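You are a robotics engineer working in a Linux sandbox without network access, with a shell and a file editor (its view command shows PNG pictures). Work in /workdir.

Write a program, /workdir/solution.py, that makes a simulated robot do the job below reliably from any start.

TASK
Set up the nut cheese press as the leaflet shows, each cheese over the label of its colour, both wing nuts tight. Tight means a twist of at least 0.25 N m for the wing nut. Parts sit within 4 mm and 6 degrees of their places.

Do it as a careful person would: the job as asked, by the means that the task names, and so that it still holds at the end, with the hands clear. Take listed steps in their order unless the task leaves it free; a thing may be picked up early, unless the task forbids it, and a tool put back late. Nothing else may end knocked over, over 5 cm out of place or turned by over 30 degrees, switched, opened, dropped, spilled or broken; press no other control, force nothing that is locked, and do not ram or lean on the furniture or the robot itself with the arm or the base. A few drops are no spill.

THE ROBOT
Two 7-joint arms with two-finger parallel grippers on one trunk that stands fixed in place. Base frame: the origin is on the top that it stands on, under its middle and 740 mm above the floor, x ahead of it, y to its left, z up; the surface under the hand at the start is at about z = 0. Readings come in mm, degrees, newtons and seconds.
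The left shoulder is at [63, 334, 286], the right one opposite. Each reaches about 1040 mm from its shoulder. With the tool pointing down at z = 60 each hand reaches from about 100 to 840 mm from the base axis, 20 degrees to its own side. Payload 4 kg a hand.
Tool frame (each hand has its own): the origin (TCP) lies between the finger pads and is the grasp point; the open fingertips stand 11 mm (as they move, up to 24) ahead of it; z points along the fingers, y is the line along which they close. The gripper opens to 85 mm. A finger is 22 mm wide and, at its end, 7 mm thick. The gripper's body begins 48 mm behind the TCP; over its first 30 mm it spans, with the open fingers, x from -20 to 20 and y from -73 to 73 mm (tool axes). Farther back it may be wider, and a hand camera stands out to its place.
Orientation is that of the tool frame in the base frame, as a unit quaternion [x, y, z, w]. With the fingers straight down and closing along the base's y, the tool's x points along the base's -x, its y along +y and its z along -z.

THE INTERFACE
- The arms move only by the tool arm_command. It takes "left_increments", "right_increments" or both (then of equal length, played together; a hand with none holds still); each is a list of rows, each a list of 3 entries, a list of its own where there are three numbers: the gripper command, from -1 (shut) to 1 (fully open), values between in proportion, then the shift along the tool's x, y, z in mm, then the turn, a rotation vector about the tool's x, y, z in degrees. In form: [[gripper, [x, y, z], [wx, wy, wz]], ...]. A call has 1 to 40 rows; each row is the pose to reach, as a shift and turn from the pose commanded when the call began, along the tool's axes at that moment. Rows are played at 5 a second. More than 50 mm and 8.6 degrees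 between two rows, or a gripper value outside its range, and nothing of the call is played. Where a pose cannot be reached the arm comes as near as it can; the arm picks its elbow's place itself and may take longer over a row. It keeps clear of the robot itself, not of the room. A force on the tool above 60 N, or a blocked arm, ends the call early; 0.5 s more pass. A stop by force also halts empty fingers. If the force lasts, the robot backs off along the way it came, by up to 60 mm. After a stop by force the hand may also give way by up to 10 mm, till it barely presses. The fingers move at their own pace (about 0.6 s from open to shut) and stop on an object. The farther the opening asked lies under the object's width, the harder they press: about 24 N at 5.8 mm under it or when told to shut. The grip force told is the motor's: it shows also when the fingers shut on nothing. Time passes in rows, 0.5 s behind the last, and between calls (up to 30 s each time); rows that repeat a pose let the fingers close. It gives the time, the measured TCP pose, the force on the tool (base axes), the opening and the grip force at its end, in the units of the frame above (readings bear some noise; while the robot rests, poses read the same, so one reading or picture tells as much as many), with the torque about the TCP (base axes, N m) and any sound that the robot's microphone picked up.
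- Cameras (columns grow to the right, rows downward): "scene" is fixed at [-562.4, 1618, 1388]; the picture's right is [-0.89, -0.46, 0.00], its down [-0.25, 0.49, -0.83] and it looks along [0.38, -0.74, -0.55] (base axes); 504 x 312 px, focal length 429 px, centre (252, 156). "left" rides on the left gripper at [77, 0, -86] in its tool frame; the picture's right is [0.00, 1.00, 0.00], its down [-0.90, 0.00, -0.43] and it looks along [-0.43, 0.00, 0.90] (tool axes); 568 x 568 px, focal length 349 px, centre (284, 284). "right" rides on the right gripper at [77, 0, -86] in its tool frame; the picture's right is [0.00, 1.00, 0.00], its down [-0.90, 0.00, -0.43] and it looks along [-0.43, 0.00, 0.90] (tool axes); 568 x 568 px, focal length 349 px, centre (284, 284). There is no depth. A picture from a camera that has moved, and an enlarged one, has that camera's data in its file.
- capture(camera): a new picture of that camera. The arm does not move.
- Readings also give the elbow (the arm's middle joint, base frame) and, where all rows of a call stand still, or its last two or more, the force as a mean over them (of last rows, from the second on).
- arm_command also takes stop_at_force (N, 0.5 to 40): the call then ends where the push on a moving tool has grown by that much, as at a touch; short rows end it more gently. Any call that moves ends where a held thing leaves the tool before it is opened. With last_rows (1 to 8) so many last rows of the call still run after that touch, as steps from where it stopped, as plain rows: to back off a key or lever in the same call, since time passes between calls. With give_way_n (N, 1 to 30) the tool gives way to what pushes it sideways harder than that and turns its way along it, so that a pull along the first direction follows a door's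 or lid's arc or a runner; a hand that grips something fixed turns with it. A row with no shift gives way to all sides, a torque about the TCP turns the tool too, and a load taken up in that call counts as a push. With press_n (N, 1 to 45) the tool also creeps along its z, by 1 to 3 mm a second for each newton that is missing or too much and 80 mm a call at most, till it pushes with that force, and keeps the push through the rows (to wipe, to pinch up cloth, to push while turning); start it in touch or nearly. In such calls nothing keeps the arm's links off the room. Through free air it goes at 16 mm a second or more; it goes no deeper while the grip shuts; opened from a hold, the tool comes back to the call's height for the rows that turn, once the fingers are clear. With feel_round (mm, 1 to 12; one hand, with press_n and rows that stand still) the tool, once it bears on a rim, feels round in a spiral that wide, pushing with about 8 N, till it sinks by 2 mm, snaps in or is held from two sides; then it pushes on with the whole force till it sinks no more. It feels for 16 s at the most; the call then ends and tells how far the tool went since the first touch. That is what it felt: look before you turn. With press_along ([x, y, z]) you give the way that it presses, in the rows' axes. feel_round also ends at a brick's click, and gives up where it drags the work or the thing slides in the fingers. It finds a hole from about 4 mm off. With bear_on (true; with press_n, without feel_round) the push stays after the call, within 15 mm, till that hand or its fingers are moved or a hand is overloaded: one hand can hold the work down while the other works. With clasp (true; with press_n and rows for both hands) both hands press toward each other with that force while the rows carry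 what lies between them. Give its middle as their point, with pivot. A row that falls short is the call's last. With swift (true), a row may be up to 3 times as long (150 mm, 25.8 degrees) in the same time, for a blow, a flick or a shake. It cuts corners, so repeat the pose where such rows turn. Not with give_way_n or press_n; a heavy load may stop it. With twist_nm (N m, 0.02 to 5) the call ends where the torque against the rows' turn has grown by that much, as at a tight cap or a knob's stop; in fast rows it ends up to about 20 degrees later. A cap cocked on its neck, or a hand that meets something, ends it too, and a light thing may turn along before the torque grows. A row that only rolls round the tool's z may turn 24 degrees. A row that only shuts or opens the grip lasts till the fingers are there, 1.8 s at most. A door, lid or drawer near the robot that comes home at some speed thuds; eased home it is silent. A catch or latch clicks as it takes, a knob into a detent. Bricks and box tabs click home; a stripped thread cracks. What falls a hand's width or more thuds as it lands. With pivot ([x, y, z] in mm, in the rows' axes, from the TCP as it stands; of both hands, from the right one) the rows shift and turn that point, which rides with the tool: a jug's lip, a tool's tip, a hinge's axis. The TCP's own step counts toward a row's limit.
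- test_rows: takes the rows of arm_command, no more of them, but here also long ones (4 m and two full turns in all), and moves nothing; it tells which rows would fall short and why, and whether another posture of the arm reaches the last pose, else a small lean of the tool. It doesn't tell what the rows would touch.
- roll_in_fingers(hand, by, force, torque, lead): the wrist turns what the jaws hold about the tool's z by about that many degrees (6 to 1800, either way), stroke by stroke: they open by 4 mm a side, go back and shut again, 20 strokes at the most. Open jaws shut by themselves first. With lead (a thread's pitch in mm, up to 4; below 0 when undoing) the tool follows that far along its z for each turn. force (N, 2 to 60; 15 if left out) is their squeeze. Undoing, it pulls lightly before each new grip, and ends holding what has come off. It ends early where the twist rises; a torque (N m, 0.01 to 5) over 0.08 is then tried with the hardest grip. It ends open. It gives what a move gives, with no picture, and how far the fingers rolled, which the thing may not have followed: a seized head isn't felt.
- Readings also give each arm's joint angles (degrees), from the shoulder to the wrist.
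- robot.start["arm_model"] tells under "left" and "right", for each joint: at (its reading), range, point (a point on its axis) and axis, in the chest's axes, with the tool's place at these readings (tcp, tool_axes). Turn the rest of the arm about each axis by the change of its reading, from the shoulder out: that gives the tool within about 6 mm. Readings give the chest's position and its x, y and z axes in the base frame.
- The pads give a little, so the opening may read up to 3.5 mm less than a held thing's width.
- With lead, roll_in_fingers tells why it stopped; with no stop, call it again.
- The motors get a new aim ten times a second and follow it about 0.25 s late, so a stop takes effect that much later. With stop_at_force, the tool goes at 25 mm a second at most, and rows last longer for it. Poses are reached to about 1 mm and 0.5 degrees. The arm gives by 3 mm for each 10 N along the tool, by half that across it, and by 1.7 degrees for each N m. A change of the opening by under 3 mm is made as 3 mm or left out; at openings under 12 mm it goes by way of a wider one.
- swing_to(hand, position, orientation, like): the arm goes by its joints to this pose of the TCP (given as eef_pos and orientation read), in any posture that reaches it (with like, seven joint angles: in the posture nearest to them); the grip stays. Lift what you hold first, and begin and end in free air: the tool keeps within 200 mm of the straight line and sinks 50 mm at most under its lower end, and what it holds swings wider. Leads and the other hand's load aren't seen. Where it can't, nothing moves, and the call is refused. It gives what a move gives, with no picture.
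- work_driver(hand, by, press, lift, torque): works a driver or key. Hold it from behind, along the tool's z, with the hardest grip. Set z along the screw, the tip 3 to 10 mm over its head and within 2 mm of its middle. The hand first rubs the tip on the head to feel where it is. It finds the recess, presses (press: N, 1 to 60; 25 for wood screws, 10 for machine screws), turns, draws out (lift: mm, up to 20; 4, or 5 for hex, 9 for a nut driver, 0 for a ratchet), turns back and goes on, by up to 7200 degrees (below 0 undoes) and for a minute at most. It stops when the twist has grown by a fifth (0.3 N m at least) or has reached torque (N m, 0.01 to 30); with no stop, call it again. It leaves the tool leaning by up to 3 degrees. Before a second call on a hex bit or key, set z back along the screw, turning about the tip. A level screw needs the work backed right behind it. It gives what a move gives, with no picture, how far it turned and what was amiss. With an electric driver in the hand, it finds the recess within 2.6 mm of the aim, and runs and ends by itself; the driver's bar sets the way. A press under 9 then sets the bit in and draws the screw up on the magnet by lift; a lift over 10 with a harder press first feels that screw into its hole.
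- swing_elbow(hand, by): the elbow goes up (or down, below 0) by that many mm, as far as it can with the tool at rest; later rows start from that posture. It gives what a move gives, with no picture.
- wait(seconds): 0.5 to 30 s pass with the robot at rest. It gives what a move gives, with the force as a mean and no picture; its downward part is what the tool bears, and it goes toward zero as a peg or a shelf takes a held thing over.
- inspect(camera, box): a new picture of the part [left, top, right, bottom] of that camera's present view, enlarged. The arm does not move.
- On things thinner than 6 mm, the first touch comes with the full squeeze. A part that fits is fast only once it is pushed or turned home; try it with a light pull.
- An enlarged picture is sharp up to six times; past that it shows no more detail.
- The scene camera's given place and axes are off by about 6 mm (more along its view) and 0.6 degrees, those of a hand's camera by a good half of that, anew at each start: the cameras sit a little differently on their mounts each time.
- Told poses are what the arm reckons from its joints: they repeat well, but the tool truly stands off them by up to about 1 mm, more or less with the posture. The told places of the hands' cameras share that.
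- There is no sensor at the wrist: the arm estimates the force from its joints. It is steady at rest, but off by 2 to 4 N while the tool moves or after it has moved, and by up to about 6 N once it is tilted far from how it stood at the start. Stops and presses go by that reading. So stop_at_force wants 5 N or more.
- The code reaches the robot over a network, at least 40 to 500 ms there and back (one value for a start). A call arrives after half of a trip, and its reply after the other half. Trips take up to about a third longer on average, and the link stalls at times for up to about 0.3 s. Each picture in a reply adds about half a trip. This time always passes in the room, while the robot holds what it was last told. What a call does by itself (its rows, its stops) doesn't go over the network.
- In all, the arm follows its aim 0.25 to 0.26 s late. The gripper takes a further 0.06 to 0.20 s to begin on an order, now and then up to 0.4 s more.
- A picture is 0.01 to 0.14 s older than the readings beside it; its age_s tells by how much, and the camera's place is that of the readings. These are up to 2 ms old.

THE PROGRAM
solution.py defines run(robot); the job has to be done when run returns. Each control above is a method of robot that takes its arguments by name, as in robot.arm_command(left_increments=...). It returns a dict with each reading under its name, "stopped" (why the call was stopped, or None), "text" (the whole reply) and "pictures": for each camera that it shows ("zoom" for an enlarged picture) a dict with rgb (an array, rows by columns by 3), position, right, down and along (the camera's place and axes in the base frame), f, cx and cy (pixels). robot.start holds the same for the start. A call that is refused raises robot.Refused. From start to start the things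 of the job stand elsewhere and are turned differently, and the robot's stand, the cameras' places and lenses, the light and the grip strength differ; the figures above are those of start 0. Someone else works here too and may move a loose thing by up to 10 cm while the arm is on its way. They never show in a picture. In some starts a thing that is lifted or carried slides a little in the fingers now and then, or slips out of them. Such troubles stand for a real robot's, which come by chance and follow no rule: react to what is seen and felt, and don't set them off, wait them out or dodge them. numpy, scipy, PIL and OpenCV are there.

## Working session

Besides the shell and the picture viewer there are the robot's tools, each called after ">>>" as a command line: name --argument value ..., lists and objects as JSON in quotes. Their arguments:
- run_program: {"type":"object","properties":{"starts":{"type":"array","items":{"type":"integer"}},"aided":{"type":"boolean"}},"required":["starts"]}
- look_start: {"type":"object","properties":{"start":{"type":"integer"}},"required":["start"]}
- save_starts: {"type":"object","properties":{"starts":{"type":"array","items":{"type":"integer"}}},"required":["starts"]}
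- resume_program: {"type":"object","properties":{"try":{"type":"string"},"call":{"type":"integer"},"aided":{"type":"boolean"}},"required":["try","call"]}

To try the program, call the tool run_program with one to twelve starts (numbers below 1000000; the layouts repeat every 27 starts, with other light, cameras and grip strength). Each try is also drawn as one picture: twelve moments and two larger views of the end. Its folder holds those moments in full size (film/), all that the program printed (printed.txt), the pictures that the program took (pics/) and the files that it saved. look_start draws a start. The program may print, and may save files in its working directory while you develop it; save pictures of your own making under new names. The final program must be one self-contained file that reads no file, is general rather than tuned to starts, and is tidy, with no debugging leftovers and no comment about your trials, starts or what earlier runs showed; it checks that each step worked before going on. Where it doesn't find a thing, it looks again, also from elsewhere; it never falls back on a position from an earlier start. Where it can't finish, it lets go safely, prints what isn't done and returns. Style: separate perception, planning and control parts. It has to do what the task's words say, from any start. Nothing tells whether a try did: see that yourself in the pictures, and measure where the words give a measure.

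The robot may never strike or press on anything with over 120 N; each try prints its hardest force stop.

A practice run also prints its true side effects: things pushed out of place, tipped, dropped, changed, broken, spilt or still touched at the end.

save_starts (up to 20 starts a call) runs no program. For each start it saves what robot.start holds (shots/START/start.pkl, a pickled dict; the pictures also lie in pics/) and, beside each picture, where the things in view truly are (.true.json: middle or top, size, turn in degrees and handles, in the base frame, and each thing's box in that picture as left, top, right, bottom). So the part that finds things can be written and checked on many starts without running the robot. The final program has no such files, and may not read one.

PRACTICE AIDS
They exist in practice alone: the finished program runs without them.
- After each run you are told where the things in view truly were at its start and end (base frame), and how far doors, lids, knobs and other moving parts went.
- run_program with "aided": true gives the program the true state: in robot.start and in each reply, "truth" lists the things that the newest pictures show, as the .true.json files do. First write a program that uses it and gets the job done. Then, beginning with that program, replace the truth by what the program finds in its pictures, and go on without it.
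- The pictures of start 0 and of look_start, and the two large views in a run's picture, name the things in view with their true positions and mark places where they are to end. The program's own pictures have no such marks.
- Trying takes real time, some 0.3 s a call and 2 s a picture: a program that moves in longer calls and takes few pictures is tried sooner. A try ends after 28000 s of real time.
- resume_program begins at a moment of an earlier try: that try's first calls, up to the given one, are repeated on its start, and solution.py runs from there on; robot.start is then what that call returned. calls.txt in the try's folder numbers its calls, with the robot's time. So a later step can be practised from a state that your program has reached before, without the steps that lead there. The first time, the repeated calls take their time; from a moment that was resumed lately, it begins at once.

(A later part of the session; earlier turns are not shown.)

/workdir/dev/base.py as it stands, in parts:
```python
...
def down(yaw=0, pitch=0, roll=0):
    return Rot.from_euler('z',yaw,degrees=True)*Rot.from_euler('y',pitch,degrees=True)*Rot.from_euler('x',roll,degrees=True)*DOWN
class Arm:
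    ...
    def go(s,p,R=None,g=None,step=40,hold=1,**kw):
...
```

View /workdir/pics/m_left.png

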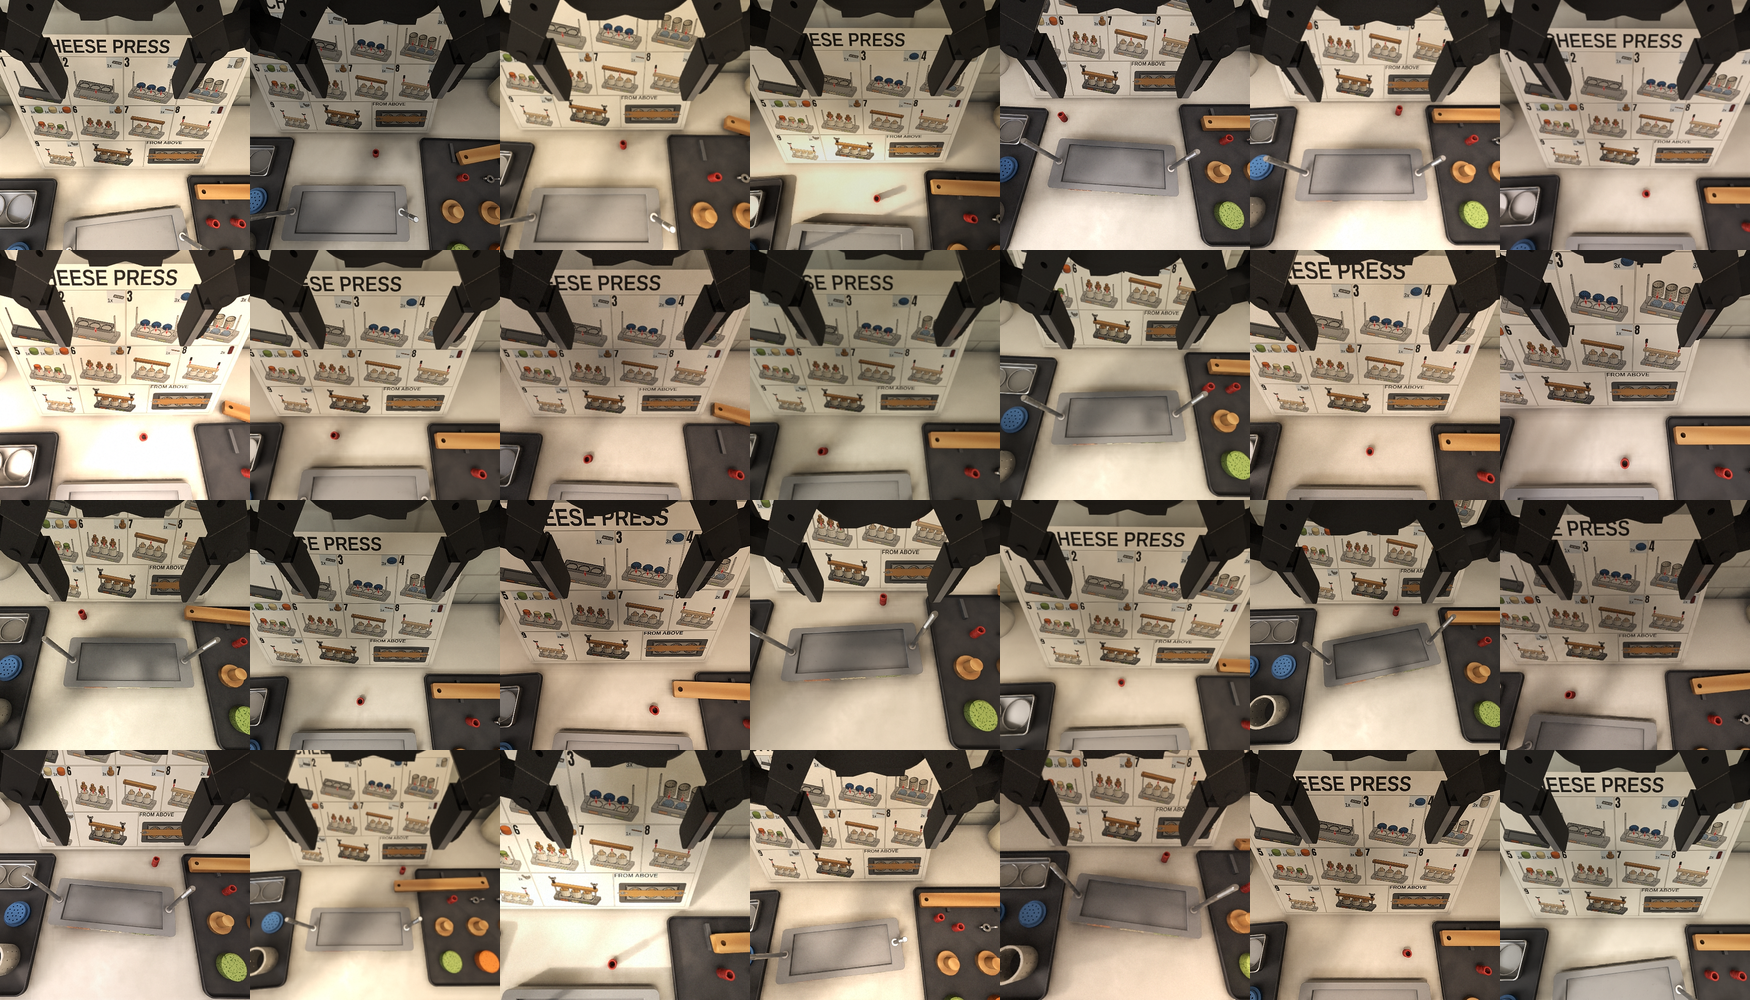

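View /workdir/pics/m_right.png

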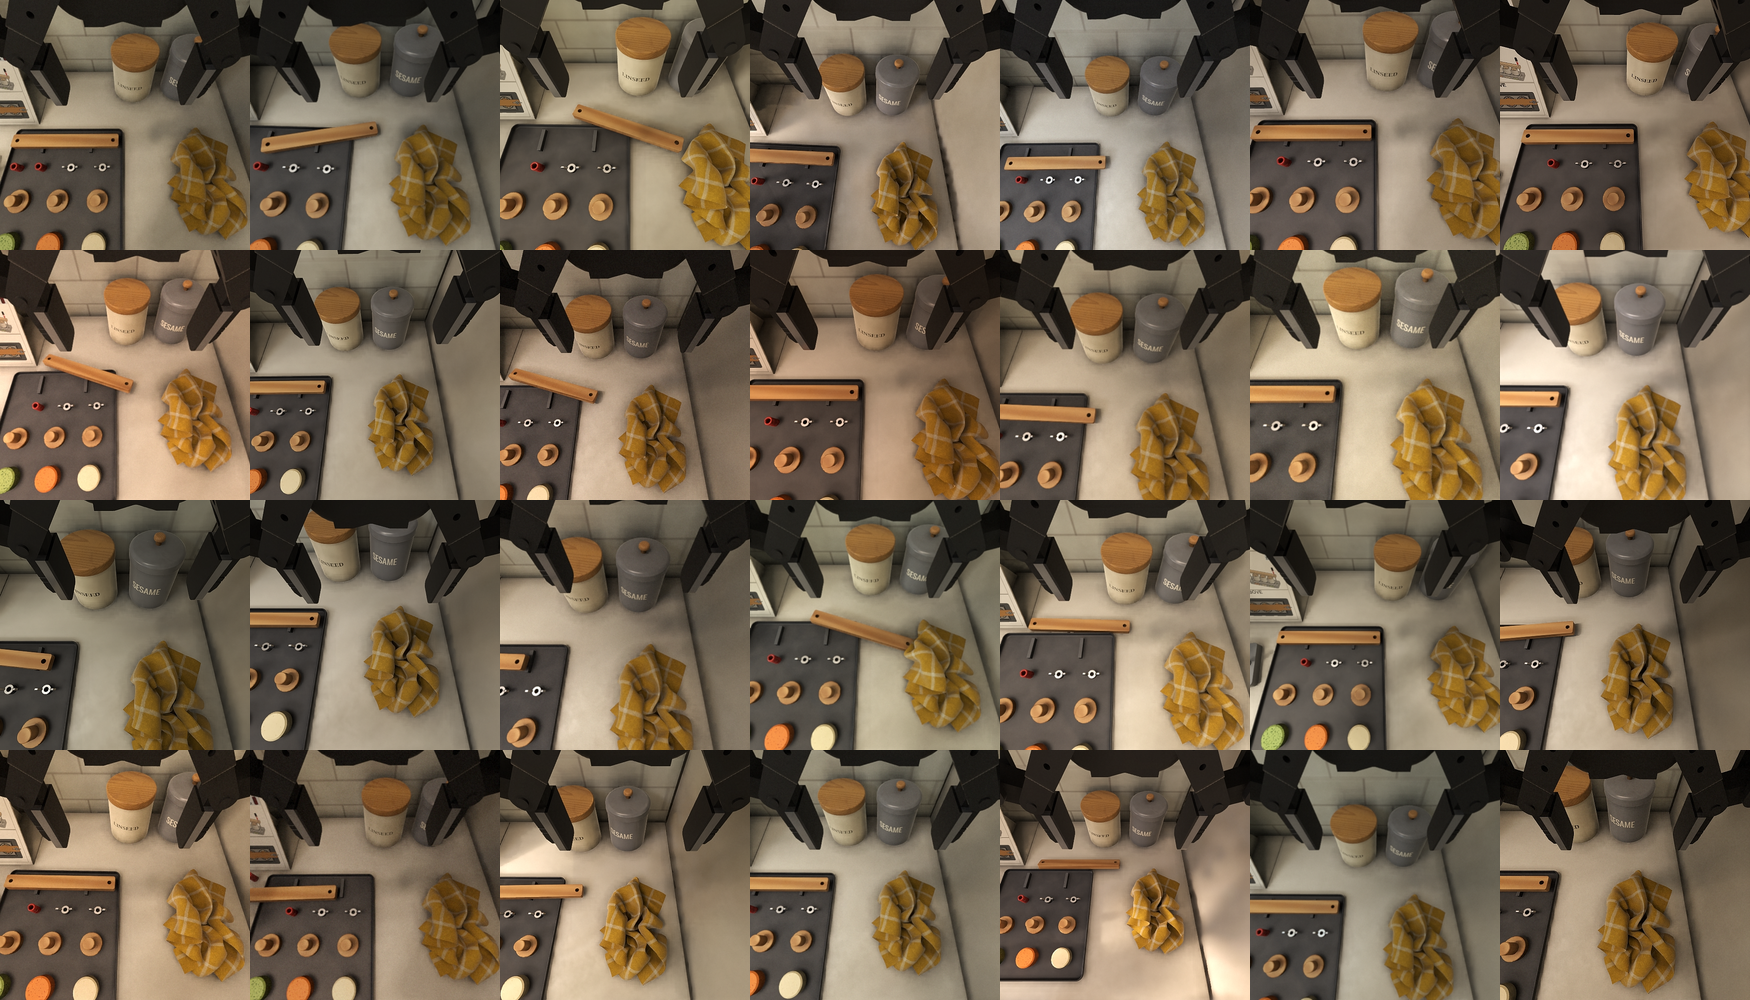

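```bash
cd /workdir; cat >> dev/base.py <<'EOF'
CAM=np.array([77.,0,-86]); LOOK=np.array([-0.429,0,0.9033])
def aim(target, dist, R):
    return np.array(target,float)-R.apply(CAM+LOOK*dist)
def proj(pic,P):
    d=np.array(P,float)-pic['position']; z=d@pic['along']
    return np.stack([pic['cx']+pic['f']*(d@pic['right'])/z, pic['cy']+pic['f']*(d@pic['down'])/z],-1)
LOG=[]
def snap(robot,arm,name,zooms=()):
    r=robot.capture(camera=arm.side); pic=r['pictures'][arm.side]
    LOG.append((name,pic,arm.last))
    for nm,P,rad in zooms:
        u=proj(pic,P); h=max(48,pic['f']*rad/((np.array(P)-pic['position'])@pic['along']))
        u=np.clip(u,h,568-h)
        z=robot.inspect(camera=arm.side,box=[int(u[0]-h),int(u[1]-h),int(u[0]-h)+int(2*h),int(u[1]-h)+int(2*h)])
        LOG.append((name+'_'+nm,z['pictures']['zoom'],arm.last))
    pickle.dump(LOG,open('log.pkl','wb'))
EOF
cat dev/base.py > solution.py; cat >> solution.py <<'EOF'
def run(robot):
    L=Arm(robot,'left'); R=Arm(robot,'right')
    def view(A,name,target,dist,rot,zooms=()):
        p=aim(target,dist,rot)
        if np.linalg.norm((p-A.p)[:2])>30 or (A.R.inv()*rot).magnitude()>0.3:
            A.go([A.p[0],A.p[1],max(A.p[2],220)],hold=0); A.go([p[0],p[1],max(p[2],220)],rot,hold=0)
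        rep=A.go(p,rot,hold=3); print(name,p,rep['stopped'],rep[A.side+'_eef_pos'],rep[A.side+'_joint angles'])
        snap(robot,A,name,zooms)
    zs=[('rodL',[345,95,150],16),('rodR',[345,-135,150],16),('footL',[345,95,20],35),('footR',[345,-135,20],35)]
    view(L,'slab0',[345,-20,20],300,down(0,-20),zs)
    view(L,'slab1',[345,-20,20],330,down(0,15),zs)
    view(L,'slab2',[345,-20,20],330,down(-90,15))
    view(L,'slab3',[345,-20,20],330,down(60,15))
    view(L,'slab4',[345,-20,20],330,down(-45,0))
    view(L,'slab5',[345,-20,20],330,down(45,0))
    view(L,'pan0',[455,280,10],220,down(0,20),[('a',[455,215,10],50),('b',[455,280,10],50)])
    view(L,'pan1',[455,280,10],220,down(0,-15),[('a',[455,215,10],50),('b',[455,280,10],50)])
    view(L,'plate0',[365,280,10],200,down(0,20),[('a',[365,280,10],35)])
    view(L,'plate1',[365,195,10],200,down(-90,-30),[('a',[365,195,10],35),('m',[278,195,28],42)])
    view(L,'mould0',[278,280,30],200,down(0,25),[('a',[278,280,40],38)])
    view(L,'mould1',[278,280,30],200,down(0,0),[('a',[278,280,30],42)])
    L.go([L.p[0],L.p[1],250]); L.go([400,250,300],down(0))
    view(R,'tray0',[380,-320,10],300,down(0,15))
    view(R,'tray1',[380,-320,10],300,down(90,15))
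    view(R,'tray2',[380,-320,10],300,down(-60,15))
    view(R,'nut0',[418,-350,10],170,down(0,25),[('n',[418,-330,10],24),('s',[418,-270,20],24),('h',[480,-435,32],24)])
    view(R,'nut1',[418,-330,10],180,down(0,-25),[('n',[418,-330,10],24),('s',[418,-270,20],24),('p',[348,-320,24],35),('h',[480,-435,24],24)])
    view(R,'cheese0',[270,-320,16],170,down(0,25),[('c',[270,-320,16],30),('p',[348,-320,24],35)])
    view(R,'cheese1',[300,-320,16],200,down(0,-15),[('c',[270,-320,16],30),('p',[348,-320,24],35)])
    R.go([R.p[0],R.p[1],300]); R.go([400,-120,300],down(0))
    L.go([400,180,380],down(-90,-60)); snap(robot,L,'hand0')
    R.go([400,-120,300],down(90)); snap(robot,L,'hand1')
    R.go([400,-120,300],down(90),g=-1,hold=5); snap(robot,L,'hand2')
    R.go([400,-120,300],down(0)); snap(robot,L,'hand3')
EOF
```

```text
(no output)
```

>>> run_program --starts '[15]'

```text
start 15: the program ran to its end; ended at 162 s after 116 calls; force stops 0; side effects: none; picture: runs/005_start15/film.png
truly, at the start (base frame, mm): press slab middle [345.0, -20.0, 78.0], turned -90.0 degrees; drip pan middle [455.0, 280.0, 13.0], turned -90.0 degrees; drain plate middle [365.0, 365.0, 11.0], turned -90.0 degrees; cheese mould middle [278.0, 365.0, 28.0], turned -90.0 degrees; paprika nut cheese middle [270.0, -320.0, 16.0], turned -90.0 degrees; press plunger middle [348.0, -235.0, 24.0], turned -90.0 degrees; drain plate middle [365.0, 280.0, 11.0], turned -90.0 degrees; cheese mould middle [278.0, 280.0, 28.0], turned -90.0 degrees; plain nut cheese middle [270.0, -405.0, 16.0], turned -90.0 degrees; press plunger middle [348.0, -320.0, 24.0], turned -90.0 degrees; drain plate middle [365.0, 195.0, 11.0], turned -90.0 degrees; cheese mould middle [278.0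, 195.0, 28.0], turned -90.0 degrees; herb nut cheese middle [270.0, -235.0, 16.0], turned -90.0 degrees; press plunger middle [348.0, -405.0, 24.0], turned -90.0 degrees; press bar middle [480.0, -320.0, 24.0], turned -90.0 degrees; press spring middle [433.0, -93.0, 15.0], turned 101.0 degrees
truly, at the end (base frame, mm): press slab middle [345.0, -20.0, 78.0], turned -90.0 degrees; drip pan middle [455.0, 280.0, 13.0], turned -90.0 degrees; drain plate middle [365.0, 365.0, 11.0], turned -90.0 degrees; cheese mould middle [278.0, 365.0, 28.0], turned -90.0 degrees; paprika nut cheese middle [270.0, -320.0, 16.0], turned -90.0 degrees; press plunger middle [348.0, -235.0, 24.0], turned -90.0 degrees; drain plate middle [365.0, 280.0, 11.0], turned -90.0 degrees; cheese mould middle [278.0, 280.0, 28.0], turned -90.0 degrees; plain nut cheese middle [270.0, -405.0, 16.0], turned -90.0 degrees; press plunger middle [348.0, -320.0, 24.0], turned -90.0 degrees; drain plate middle [365.0, 195.0, 11.0], turned -90.0 degrees; cheese mould middle [278.0, 195.0, 28.0], turned -90.0 degrees; herb nut cheese middle [270.0, -235.0, 16.0], turned -90.0 degrees; press plunger middle [348.0, -405.0, 24.0], turned -90.0 degrees; press bar middle [480.0, -320.0, 24.0], turned -90.0 degrees; press spring middle [433.0, -93.0, 15.0], turned 101.0 degrees
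slab0 [233.14758519 -20.         176.15129651] None [233.6, -19.4, 176.0] [66.7, 19.0, -15.2, 115.7, 33.9, 47.9, 75.9]
slab1 [337.52284185 -20.         241.57418831] None [337.3, -19.5, 241.9] [27.5, 32.2, -27.8, 80.9, 2.6, 79.1, 126.9]
slab2 [345.         -12.52284185 241.57418831] None [345.3, -12.3, 241.9] [20.9, 53.1, -78.8, 77.7, 50.3, 103.5, 175.4]
slab3 [341.26142093 -26.4754089  241.57418831] None [342.1, -26.0, 241.4] [6.6, 30.5, -53.6, 93.9, 12.0, 60.9, 60.1]
slab4 [299.34211514  25.65788486 232.089     ] None [300.1, 25.3, 232.0] [2.6, 38.0, -79.6, 101.5, 38.8, 74.6, 133.7]
slab5 [299.34211514 -65.65788486 232.089     ] None [299.2, -65.3, 231.8] [28.4, 32.7, -48.6, 88.2, 25.2, 70.6, 54.0]
pan0 [477.22270493 280.         121.87210046] None [478.5, 280.4, 122.2] [-25.0, 56.6, -60.4, 84.9, 37.6, 83.8, 140.0]
pan1 [409.03657346 280.         114.38667969] None [409.7, 279.6, 114.7] [-32.1, 27.6, -55.5, 132.7, 62.6, 30.5, 107.4]
plate0 [389.1063317  280.         101.96108074] None [390.0, 279.9, 102.2] [-29.7, 50.9, -60.3, 104.5, 35.9, 71.0, 134.5]
plate1 [365.         249.95102355  87.57796472] None [363.3, 248.6, 165.2] [-33.5, 106.9, -149.6, 125.7, 67.4, 117.3, 175.3]
mould0 [310.02953613 280.         119.51013582] None [308.0, 278.3, 197.9] [-40.2, 57.9, -92.7, 108.9, 35.7, 92.4, 113.4]
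mould1 [269.2  280.   124.66] None [267.5, 278.2, 202.8] [-56.1, 43.3, -112.5, 131.0, 41.3, 74.0, 102.3]
tray0 [ 377.94056993 -320.          202.06756324] None [378.0, -320.1, 202.2] [13.3, 19.7, 16.0, 106.0, -5.2, 70.1, -175.0]
tray1 [ 380.         -322.05943007  202.06756324] None [380.0, -322.4, 202.0] [16.5, 11.8, 1.7, 116.9, 17.0, 56.5, -115.1]
tray2 [ 378.97028497 -318.21648125  202.06756324] None [379.6, -318.1, 202.3] [46.2, 48.6, 97.5, 113.1, -47.5, 95.3, -174.1]
nut0 [ 450.24118507 -350.           69.51100407] None [450.6, -350.1, 69.8] [31.9, 62.8, 65.9, 91.4, -42.9, 85.8, -136.6]
nut1 [ 385.43058915 -330.           79.32476262] None [387.2, -330.0, 162.3] [75.7, 24.7, 100.8, 144.9, -69.8, 35.2, -100.9]
cheese0 [ 302.24118507 -320.           75.51100407] None [303.5, -320.1, 159.1] [51.3, 46.2, 81.0, 116.5, -31.4, 82.3, -132.7]
cheese1 [ 267.00004192 -320.          105.15693112] None [268.9, -319.7, 198.9] [109.8, 31.5, 144.8, 145.0, -33.3, 53.9, -124.7]
```

```bash
cd /workdir; cat > dev/mont.py <<'EOF'
import pickle,sys
from PIL import Image, ImageDraw
def mont(ims,out,cols=3,size=568,names=None,rot=True):
    rows=(len(ims)+cols-1)//cols
    W=Image.new('RGB',(cols*size,rows*size))
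    for i,a in enumerate(ims):
        im=a if isinstance(a,Image.Image) else Image.fromarray(a)
        if rot: im=im.rotate(180)
        if im.size[0]!=size: im=im.resize((size,int(size*im.size[1]/im.size[0])),Image.LANCZOS)
        im=im.copy()
        if names: ImageDraw.Draw(im).text((4,4),str(names[i]),fill=(255,255,0))
        W.paste(im,((i%cols)*size,(i//cols)*size))
    W.save(out)
EOF
python3 -c "
import sys; sys.path.insert(0,'dev')
from mont import *
L=pickle.load(open('runs/005_start15/log.pkl','rb'))
print([l[0] for l in L])
D={l[0]:l[1] for l in L}
def m(ns,out,**k): mont([D[n]['rgb'] for n in ns],out,names=ns,**k)
m(['slab0','slab0_rodL','slab0_footL','pan0_a','pan1_a','plate0_a'],'pics/a.png',size=500)
m(['plate1_a','plate1_m','mould0_a','nut0_n','nut0_s','nut1_n','nut1_s','nut1_p','nut0_h'],'pics/b.png',size=440)
m(['hand0','hand1','hand2','hand3'],'pics/c.png',cols=2,size=500)
"
```

```text
['slab0', 'slab0_rodL', 'slab0_rodR', 'slab0_footL', 'slab0_footR', 'slab1', 'slab1_rodL', 'slab1_rodR', 'slab1_footL', 'slab1_footR', 'slab2', 'slab3', 'slab4', 'slab5', 'pan0', 'pan0_a', 'pan0_b', 'pan1', 'pan1_a', 'pan1_b', 'plate0', 'plate0_a', 'plate1', 'plate1_a', 'plate1_m', 'mould0', 'mould0_a', 'mould1', 'mould1_a', 'tray0', 'tray1', 'tray2', 'nut0', 'nut0_n', 'nut0_s', 'nut0_h', 'nut1', 'nut1_n', 'nut1_s', 'nut1_p', 'nut1_h', 'cheese0', 'cheese0_c', 'cheese0_p', 'cheese1', 'cheese1_c', 'cheese1_p', 'hand0', 'hand1', 'hand2', 'hand3']
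```

View /workdir/pics/a.png

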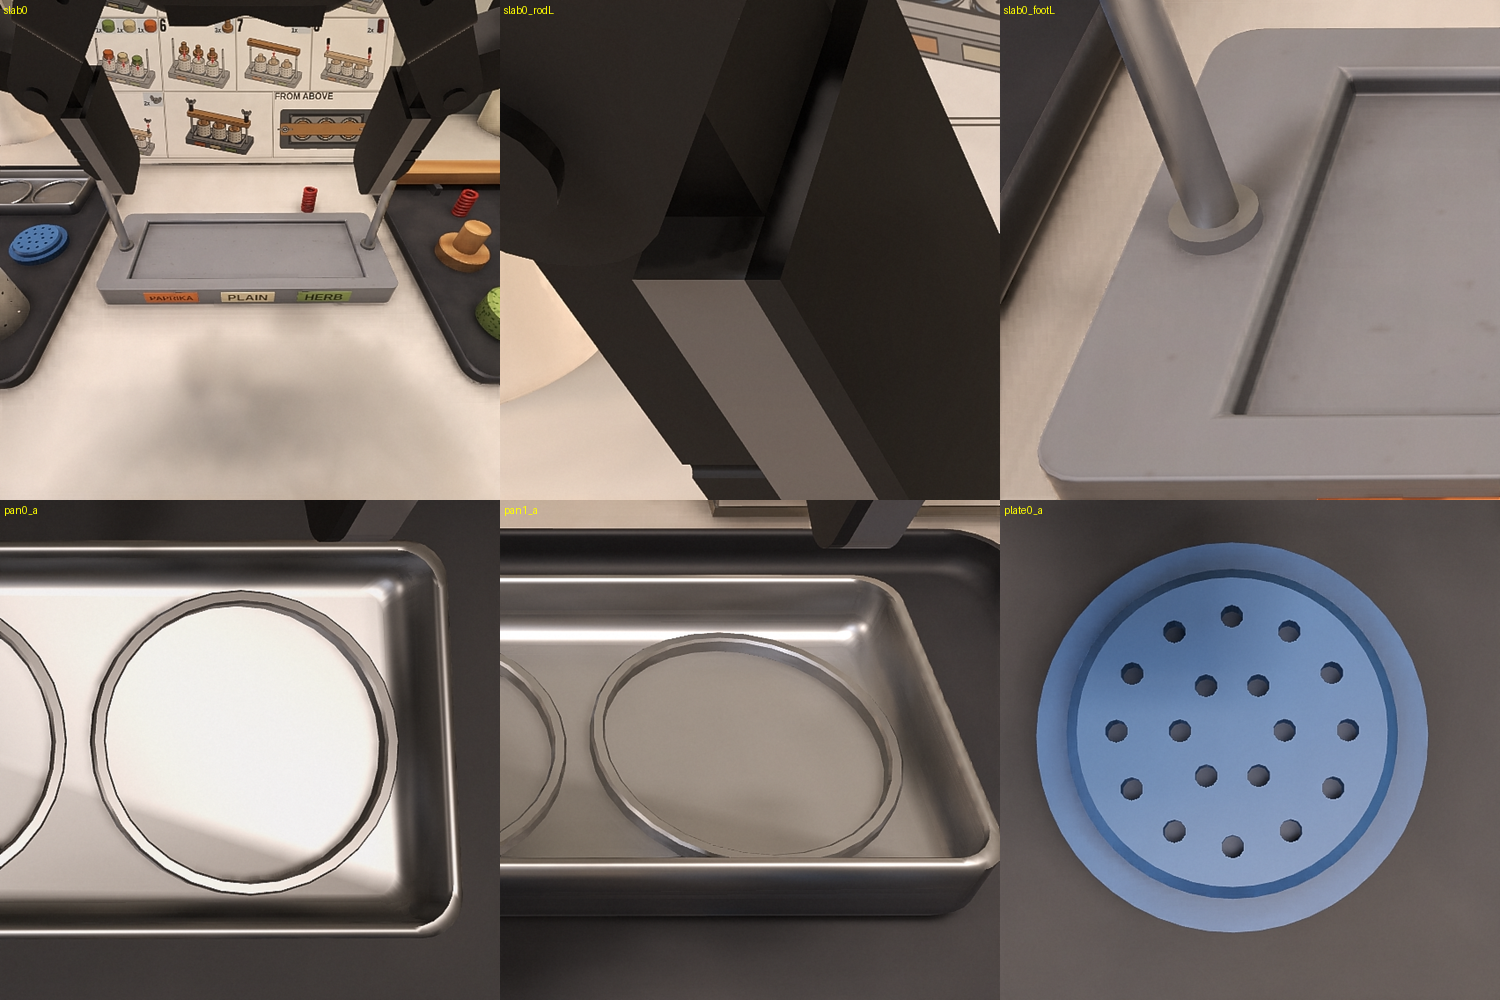

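View /workdir/pics/b.png

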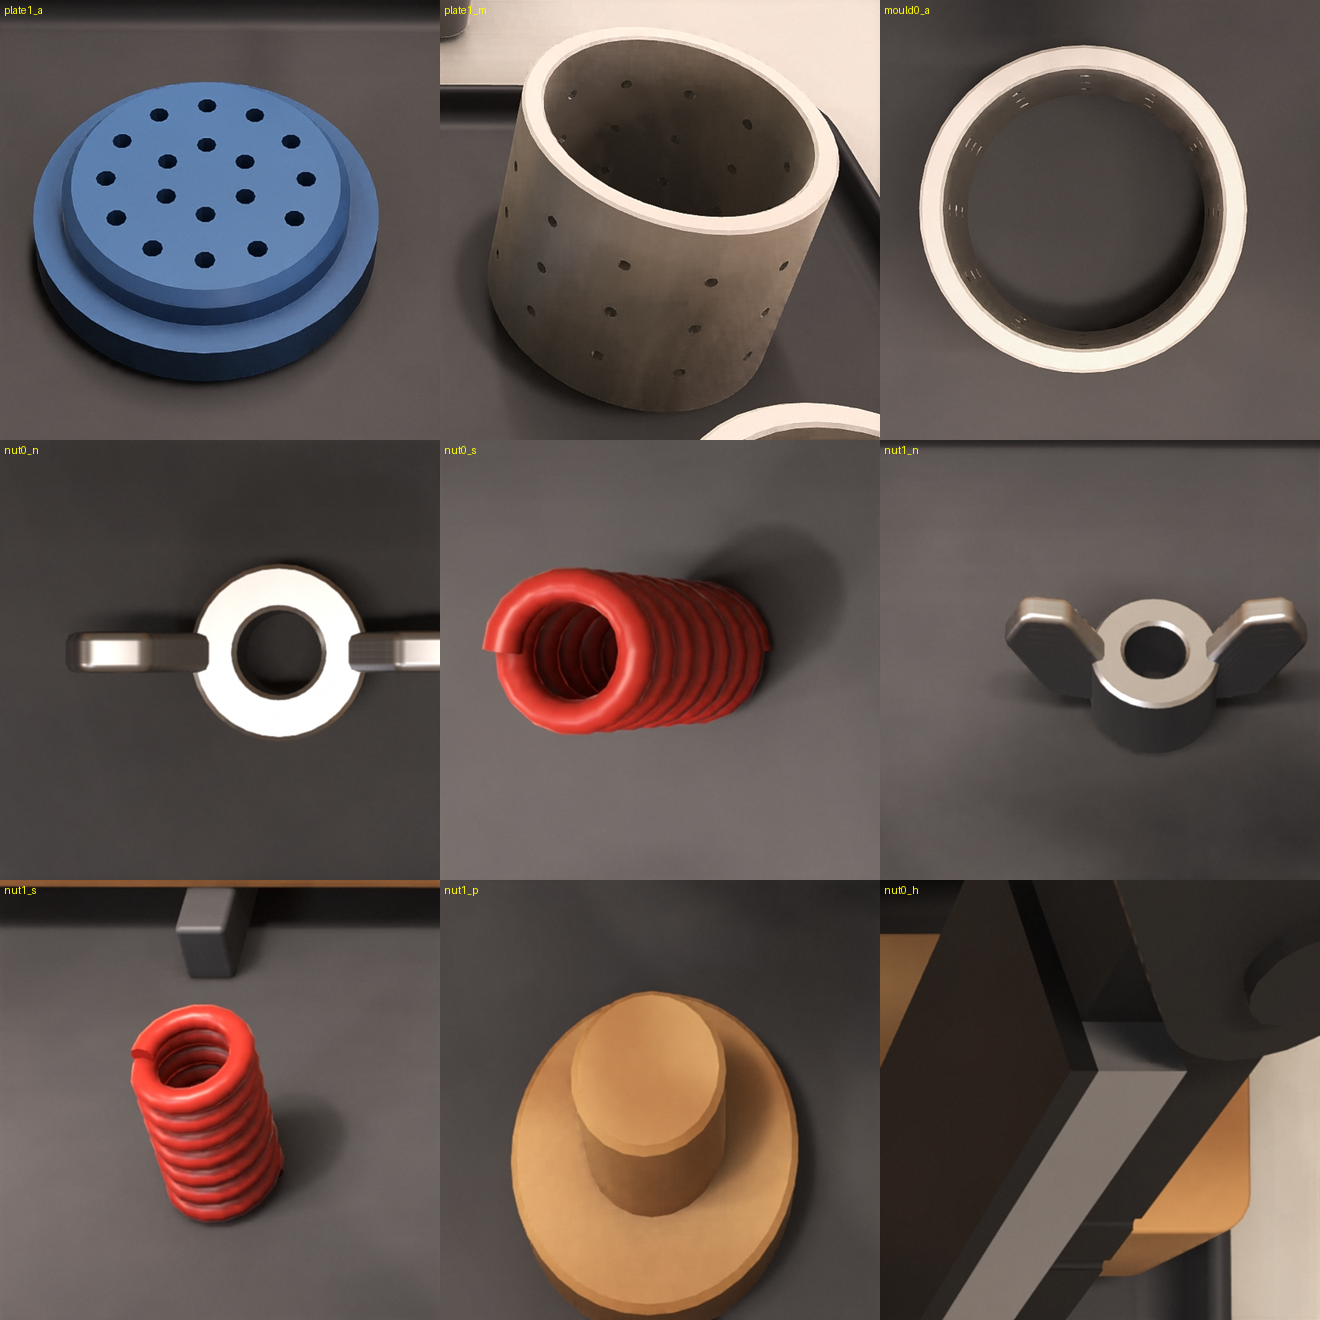

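View /workdir/pics/c.png

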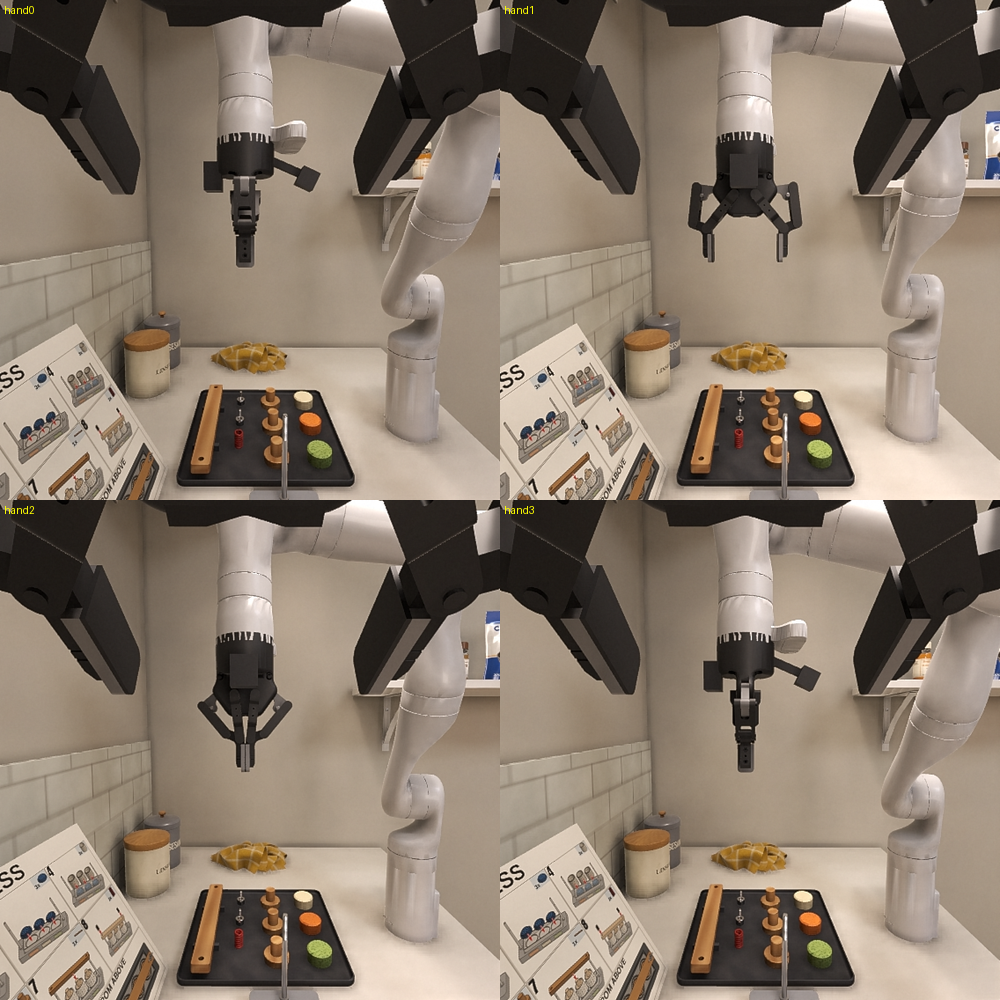

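```bash
cd /workdir; cat > dev/survey.py <<'EOF'
import pickle, numpy as np, cv2, sys
from scipy.spatial.transform import Rotation as Rot
from scipy.optimize import least_squares
L=pickle.load(open('runs/005_start15/log.pkl','rb')); D={l[0]:l[1] for l in L}
def cam(p,d):
    R=np.stack([p['right'],p['down'],p['along']],1); U,_,V=np.linalg.svd(R); R=U@V
    return p['position']+R@d[:3], R@Rot.from_rotvec(np.radians(d[3:6])).as_matrix()
def proj(p,d,P):
    c,R=cam(p,d); q=(P-c)@R; f=p['f']*(1+(d[6] if len(d)>6 else 0)/100)
    return np.stack([p['cx']+f*q[...,0]/q[...,2],p['cy']+f*q[...,1]/q[...,2]],-1)
def ray(p,d,u):
    c,R=cam(p,d); f=p['f']*(1+(d[6] if len(d)>6 else 0)/100)
    v=np.stack([(u[...,0]-p['cx'])/f,(u[...,1]-p['cy'])/f,np.ones(u.shape[:-1])],-1)@R.T
    return c,v/np.linalg.norm(v,axis=-1,keepdims=True)
def back(p,d,u,z):
    c,v=ray(p,d,np.array(u,float)); return c+v*((z-c[2])/v[...,2])[...,None]
def ortho(p,d,cx,cy,z,half,n=700):
    g=(np.arange(n)+.5)/n*2*half-half
    P=np.stack(np.broadcast_arrays(cx-g[:,None],cy-g[None,:],z),-1)
    u=proj(p,d,P).astype(np.float32)-.5
    return cv2.remap(p['rgb'],u[...,0],u[...,1],cv2.INTER_CUBIC)
if __name__=='__main__':
  sift=cv2.SIFT_create(3000,contrastThreshold=0.015)
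  for names in (['slab0','slab1','slab2','slab3','slab4','slab5','pan0','pan1','plate0','plate1','mould0','mould1'],['tray0','tray1','tray2','nut0','nut1','cheese0','cheese1']):
    F={}
    for n in names:
        k,de=sift.detectAndCompute(cv2.cvtColor(D[n]['rgb'],cv2.COLOR_RGB2GRAY),None); F[n]=(np.array([x.pt for x in k])+.25,de)
    M=[]
    def err(a,b,ua,ub,d):
        c1,v1=ray(D[a],d,ua); c2,v2=ray(D[b],d,ub); n=np.cross(v1,v2); nn=np.linalg.norm(n,axis=1)
        t1=np.einsum('ij,ij->i',np.cross(c2-c1,v2),n)/nn**2; t2=np.einsum('ij,ij->i',np.cross(c2-c1,v1),n)/nn**2
        return (n@(c2-c1))/nn/np.hypot(t1,t2)*349, c1+v1*t1[:,None]
    for i,a in enumerate(names):
        for b in names[i+1:]:
            m=[x for x,y in cv2.BFMatcher().knnMatch(F[a][1],F[b][1],k=2) if x.distance<.75*y.distance]
            if not m: continue
            ua=F[a][0][[x.queryIdx for x in m]]; ub=F[b][0][[x.trainIdx for x in m]]
            e,P=err(a,b,ua,ub,np.zeros(6)); ok=(abs(e)<8)&(P[:,2]>-15)&(P[:,2]<200)&(np.linalg.norm(ua-ub,axis=1)>4)
            if ok.sum()>3: M.append((a,b,ua[ok],ub[ok]))
    for k in (6,7):
        f=lambda d:np.concatenate([err(*m,d)[0] for m in M])
        r=least_squares(f,np.zeros(k),loss='cauchy',f_scale=2); r=least_squares(f,r.x,loss='cauchy',f_scale=.4)
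        print(r.x.round(2),len(r.fun),np.median(abs(r.fun)),np.median(abs(f(np.zeros(6)))))
EOF
python3 dev/survey.py
```

```text
[-0.51 -1.15  0.4   0.04 -0.32  0.1 ] 1051 0.23280282869269006 1.4851757101271397
[-0.51 -1.26  0.03  0.02 -0.32  0.1   0.15] 1051 0.23299649892594831 1.4851757101271397
[-0.52 -0.31  5.18 -0.06  0.23 -0.11] 564 0.10789688858121435 0.6023700305569889
[-0.54 -0.33  5.03 -0.06  0.24 -0.11  0.06] 564 0.10674538898571831 0.6023700305569889
```

```bash
cd /workdir; cat > dev/meas.py <<'EOF'
import sys; sys.path.insert(0,'dev')
from survey import *
from mont import mont
from scipy.ndimage import gaussian_filter1d, map_coordinates
dL=np.array([-0.51,-1.15,0.4,0.04,-0.32,0.1]); dR=np.array([-0.52,-0.31,5.18,-0.06,0.23,-0.11])
def radial(n,d,c,z,r0,r1,a0=0,a1=360):
    p=D[n]; r=np.arange(r0,r1,.02); a=np.radians(np.linspace(a0,a1,90))
    P=np.stack(np.broadcast_arrays(c[0]+r[None]*np.cos(a)[:,None],c[1]+r[None]*np.sin(a)[:,None],z),-1)
    u=proj(p,d,P).astype(np.float32)-.5
    v=cv2.remap(p['rgb'].astype(np.float32),u[...,0],u[...,1],cv2.INTER_LINEAR)
    g=np.linalg.norm(gaussian_filter1d(v,4,axis=1,order=1),axis=2)
    return r,np.sqrt(g).mean(0)
def fitc(n,d,c,z,r0,r1,a0=0,a1=360,fitz=False):
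    from scipy.optimize import minimize
    f=lambda x:-radial(n,d,x,z,r0,r1,a0,a1)[1].max()
    best=min(((f(np.array(c)+[i,j]),i,j) for i in np.arange(-1.5,1.6,.3) for j in np.arange(-1.5,1.6,.3)))
    x0=np.array(c)+best[1:]
    x=minimize(f,x0,method='Nelder-Mead',options=dict(initial_simplex=[x0,x0+[.2,0],x0+[0,.2]],xatol=.01)).x
    r,g=radial(n,d,x,z,r0,r1,a0,a1)
    pk=[(round(r[i],2),round(float(g[i]),2)) for i in range(1,len(r)-1) if g[i]>g[i-1] and g[i]>g[i+1] and g[i]>.45*g.max()]
    print(n,z,x.round(2),[(float(a),b) for a,b in pk])
if __name__=='__main__':
    fitc('plate0_a',dL,(365,280),18,19,24); fitc('plate0_a',dL,(365,280),12,25,29)
    fitc('plate1_a',dL,(365,195),18,19,24); 
    for z in (10,11,12,13): fitc('plate1_a',dL,(365,195),z,26,28)
    fitc('mould0_a',dL,(278,280),52,21,29); fitc('mould1_a',dL,(278,280),52,21,29)
    fitc('cheese0_c',dR,(270,-320),28,18,24); fitc('cheese1_c',dR,(270,-320),28,18,24)
    fitc('cheese0_p',dR,(348,-320),44,8,14); fitc('cheese1_p',dR,(348,-320),44,8,14)
    for z in (14,16,18): fitc('cheese0_p',dR,(348,-320),z,19,25); fitc('cheese1_p',dR,(348,-320),z,19,25)
    for z in (13,15,17): fitc('nut0_n',dR,(418,-330),z,3,11); fitc('nut1_n',dR,(418,-330),z,3,11)
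    fitc('nut0_s',dR,(418,-270),32.5,3,10); fitc('nut1_s',dR,(418,-270),32.5,3,10)
    for z in (7,9,11): fitc('pan0_b',dL,(455,280),z,26,33); fitc('pan1_b',dL,(455,280),z,26,33)
    fitc('pan0_a',dL,(455,216),9,26,33)
EOF
python3 dev/meas.py
```

```text
plate0_a 18 [364.99 280.15] [(20.72, 2.91), (22.02, 1.33), (22.16, 1.37)]
plate0_a 12 [364.99 280.13] [(26.9, 3.06)]
plate1_a 18 [365.09 195.88] [(20.74, 2.2)]
plate1_a 10 [365.14 194.16] [(27.2, 2.91)]
plate1_a 11 [365.12 195.02] [(27.06, 2.92)]
plate1_a 12 [365.1  195.89] [(26.92, 2.92)]
plate1_a 13 [365.09 196.75] [(26.78, 2.93)]
mould0_a 52 [277.99 280.04] [(23.0, 4.02), (23.58, 2.42), (26.4, 2.09), (26.88, 4.39)]
mould1_a 52 [277.33 280.  ] [(23.0, 3.47), (26.88, 3.34)]
cheese0_c 28 [ 269.81 -319.51] [(19.4, 1.76), (21.7, 2.86)]
cheese1_c 28 [ 268.28 -319.6 ] [(21.7, 2.76)]
cheese0_p 44 [ 347.05 -319.64] [(9.74, 0.73), (10.18, 0.85), (10.88, 1.62)]
cheese1_p 44 [ 346.82 -319.26] [(10.22, 1.62), (10.98, 0.75), (11.54, 0.95), (11.62, 0.96)]
cheese0_p 14 [ 348.39 -319.62] [(22.68, 2.43)]
cheese1_p 14 [ 349.06 -319.58] [(22.72, 2.3)]
cheese0_p 16 [ 347.76 -319.63] [(22.5, 2.44)]
cheese1_p 16 [ 347.62 -319.57] [(22.52, 2.31)]
cheese0_p 18 [ 347.13 -319.63] [(22.32, 2.45)]
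cheese1_p 18 [ 346.2  -319.57] [(22.34, 2.32)]
nut0_n 13 [ 419.21 -329.64] [(3.2, 1.08), (3.7, 0.84), (4.28, 0.62), (4.76, 0.63), (4.98, 0.57), (5.32, 0.58), (5.6, 0.52), (5.84, 0.53), (6.04, 0.54), (6.22, 0.55), (6.76, 0.62), (7.66, 0.53), (8.5, 0.61), (9.42, 0.53), (9.58, 0.57), (10.34, 0.52), (10.44, 0.54)]
nut1_n 13 [ 417.92 -330.33] [(3.16, 0.87), (3.62, 0.65), (4.1, 0.58), (4.4, 0.5), (4.62, 0.48), (4.72, 0.49), (4.92, 0.5), (5.04, 0.49), (5.1, 0.49), (5.42, 0.46), (5.64, 0.48), (5.96, 0.46), (6.14, 0.49), (6.28, 0.49), (6.4, 0.5), (6.52, 0.48), (6.6, 0.47), (6.88, 0.51), (7.1, 0.47), (7.22, 0.47), (7.7, 0.49), (7.88, 0.53), (8.04, 0.54), (8.22, 0.52), (8.58, 0.58), (8.82, 0.54), (9.08, 0.61), (9.18, 0.62), (9.24, 0.62), (9.64, 0.58), (9.74, 0.58), (9.92, 0.6), (9.96, 0.6), (10.06, 0.59), (10.26, 0.57), (10.4, 0.59), (10.56, 0.59), (10.66, 0.59), (10.8, 0.58)]
nut0_n 15 [ 416.68 -329.91] [(3.16, 1.06), (3.44, 0.74), (3.68, 0.84), (4.86, 0.65), (5.26, 0.6), (5.5, 0.66), (5.56, 0.66), (5.76, 0.59), (6.3, 0.62), (6.4, 0.62), (6.56, 0.61), (6.86, 0.54), (6.94, 0.54), (7.02, 0.55), (7.28, 0.56), (7.58, 0.51), (7.62, 0.51), (7.9, 0.53), (8.98, 0.59), (9.86, 0.52), (9.96, 0.51), (10.58, 0.53), (10.72, 0.55)]
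nut1_n 15 [ 419.92 -330.54] [(3.16, 1.01), (3.64, 0.7), (3.68, 0.7), (4.2, 0.54), (4.38, 0.56), (4.66, 0.51), (4.94, 0.51), (5.18, 0.49), (5.6, 0.47), (5.64, 0.48), (5.72, 0.48), (5.88, 0.49), (6.28, 0.51), (6.32, 0.51), (6.6, 0.56), (6.86, 0.54), (7.02, 0.54), (7.18, 0.52), (7.26, 0.53), (7.48, 0.55), (7.62, 0.53), (7.68, 0.53), (7.9, 0.53), (8.1, 0.54), (8.36, 0.53), (8.5, 0.51), (8.64, 0.48), (9.14, 0.55), (9.28, 0.55), (9.46, 0.53), (9.54, 0.54), (9.6, 0.54), (9.86, 0.58), (10.14, 0.54), (10.26, 0.56), (10.56, 0.57), (10.86, 0.49)]
nut0_n 17 [ 416.44 -329.91] [(3.4, 1.07), (3.88, 0.82), (3.92, 0.82), (3.98, 0.81), (4.36, 0.64), (4.74, 0.56), (4.9, 0.58), (5.12, 0.64), (5.24, 0.65), (5.28, 0.65), (5.74, 0.58), (6.16, 0.64), (6.24, 0.64), (6.38, 0.63), (7.06, 0.51), (7.26, 0.52), (7.98, 0.55), (8.04, 0.56), (8.14, 0.55), (8.2, 0.55), (9.56, 0.5), (9.62, 0.5), (9.72, 0.5), (10.48, 0.52), (10.56, 0.52), (10.72, 0.53), (10.8, 0.53)]
nut1_n 17 [ 418.74 -330.56] [(3.2, 0.99), (3.82, 0.66), (3.94, 0.65), (4.16, 0.59), (4.4, 0.55), (4.58, 0.55), (4.8, 0.49), (5.02, 0.48), (5.26, 0.48), (5.36, 0.46), (5.7, 0.48), (5.86, 0.49), (6.12, 0.47), (6.3, 0.51), (6.44, 0.52), (6.7, 0.51), (6.94, 0.54), (7.02, 0.54), (7.1, 0.55), (7.36, 0.51), (7.9, 0.54), (8.26, 0.51), (8.36, 0.51), (8.7, 0.53), (8.82, 0.54), (9.0, 0.55), (9.08, 0.55), (9.44, 0.5), (9.8, 0.53), (9.88, 0.54), (10.24, 0.55), (10.52, 0.57), (10.68, 0.58), (10.78, 0.59)]
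nut0_s 32.5 [ 417.99 -270.06] [(4.94, 2.35), (5.68, 1.38), (5.82, 1.41), (6.06, 1.25), (6.54, 1.63), (6.8, 1.41), (7.0, 1.57), (8.06, 1.57)]
nut1_s 32.5 [ 417.19 -269.53] [(4.36, 1.15), (4.96, 2.15), (6.16, 1.12), (6.22, 1.11), (6.58, 0.99), (6.7, 1.04), (6.74, 1.04), (6.88, 0.99), (7.22, 1.23), (7.32, 1.23), (7.5, 1.2), (8.44, 1.6)]
pan0_b 7 [455.6  280.27] [(27.4, 1.79), (27.98, 2.07), (28.76, 2.61), (30.72, 3.73)]
pan1_b 7 [456.81 281.2 ] [(26.88, 0.8), (26.96, 0.76), (27.14, 0.8), (27.2, 0.8), (27.48, 0.72), (27.56, 0.71), (28.3, 0.71), (28.4, 0.71), (28.46, 0.71), (28.82, 0.94), (28.94, 0.94), (29.68, 1.56), (30.08, 0.92), (30.34, 0.93), (30.44, 0.95), (30.74, 1.12), (31.36, 0.74), (31.42, 0.75), (31.54, 0.75), (31.6, 0.76), (32.12, 1.08), (32.24, 1.07), (32.4, 0.98), (32.64, 0.83)]
pan0_b 9 [455.16 280.16] [(27.44, 2.25), (27.8, 2.2), (28.44, 3.38), (30.26, 3.76), (30.62, 3.99)]
pan1_b 9 [456.22 280.22] [(27.94, 2.08), (28.28, 1.2), (28.96, 1.05), (30.1, 1.09), (30.34, 1.08), (30.44, 1.15), (30.74, 2.09)]
pan0_b 11 [454.97 280.16] [(27.22, 2.26), (27.44, 2.11), (27.54, 2.2), (28.18, 3.38), (29.98, 3.77), (30.34, 4.0)]
pan1_b 11 [454.49 280.21] [(27.6, 2.09), (27.94, 1.21), (28.62, 1.06), (29.72, 1.09), (29.98, 1.08), (30.08, 1.15), (30.38, 2.1)]
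pan0_a 9 [454.94 214.47] [(27.2, 1.6), (27.5, 3.49), (29.36, 1.61), (30.32, 2.1), (31.26, 1.8)]
```

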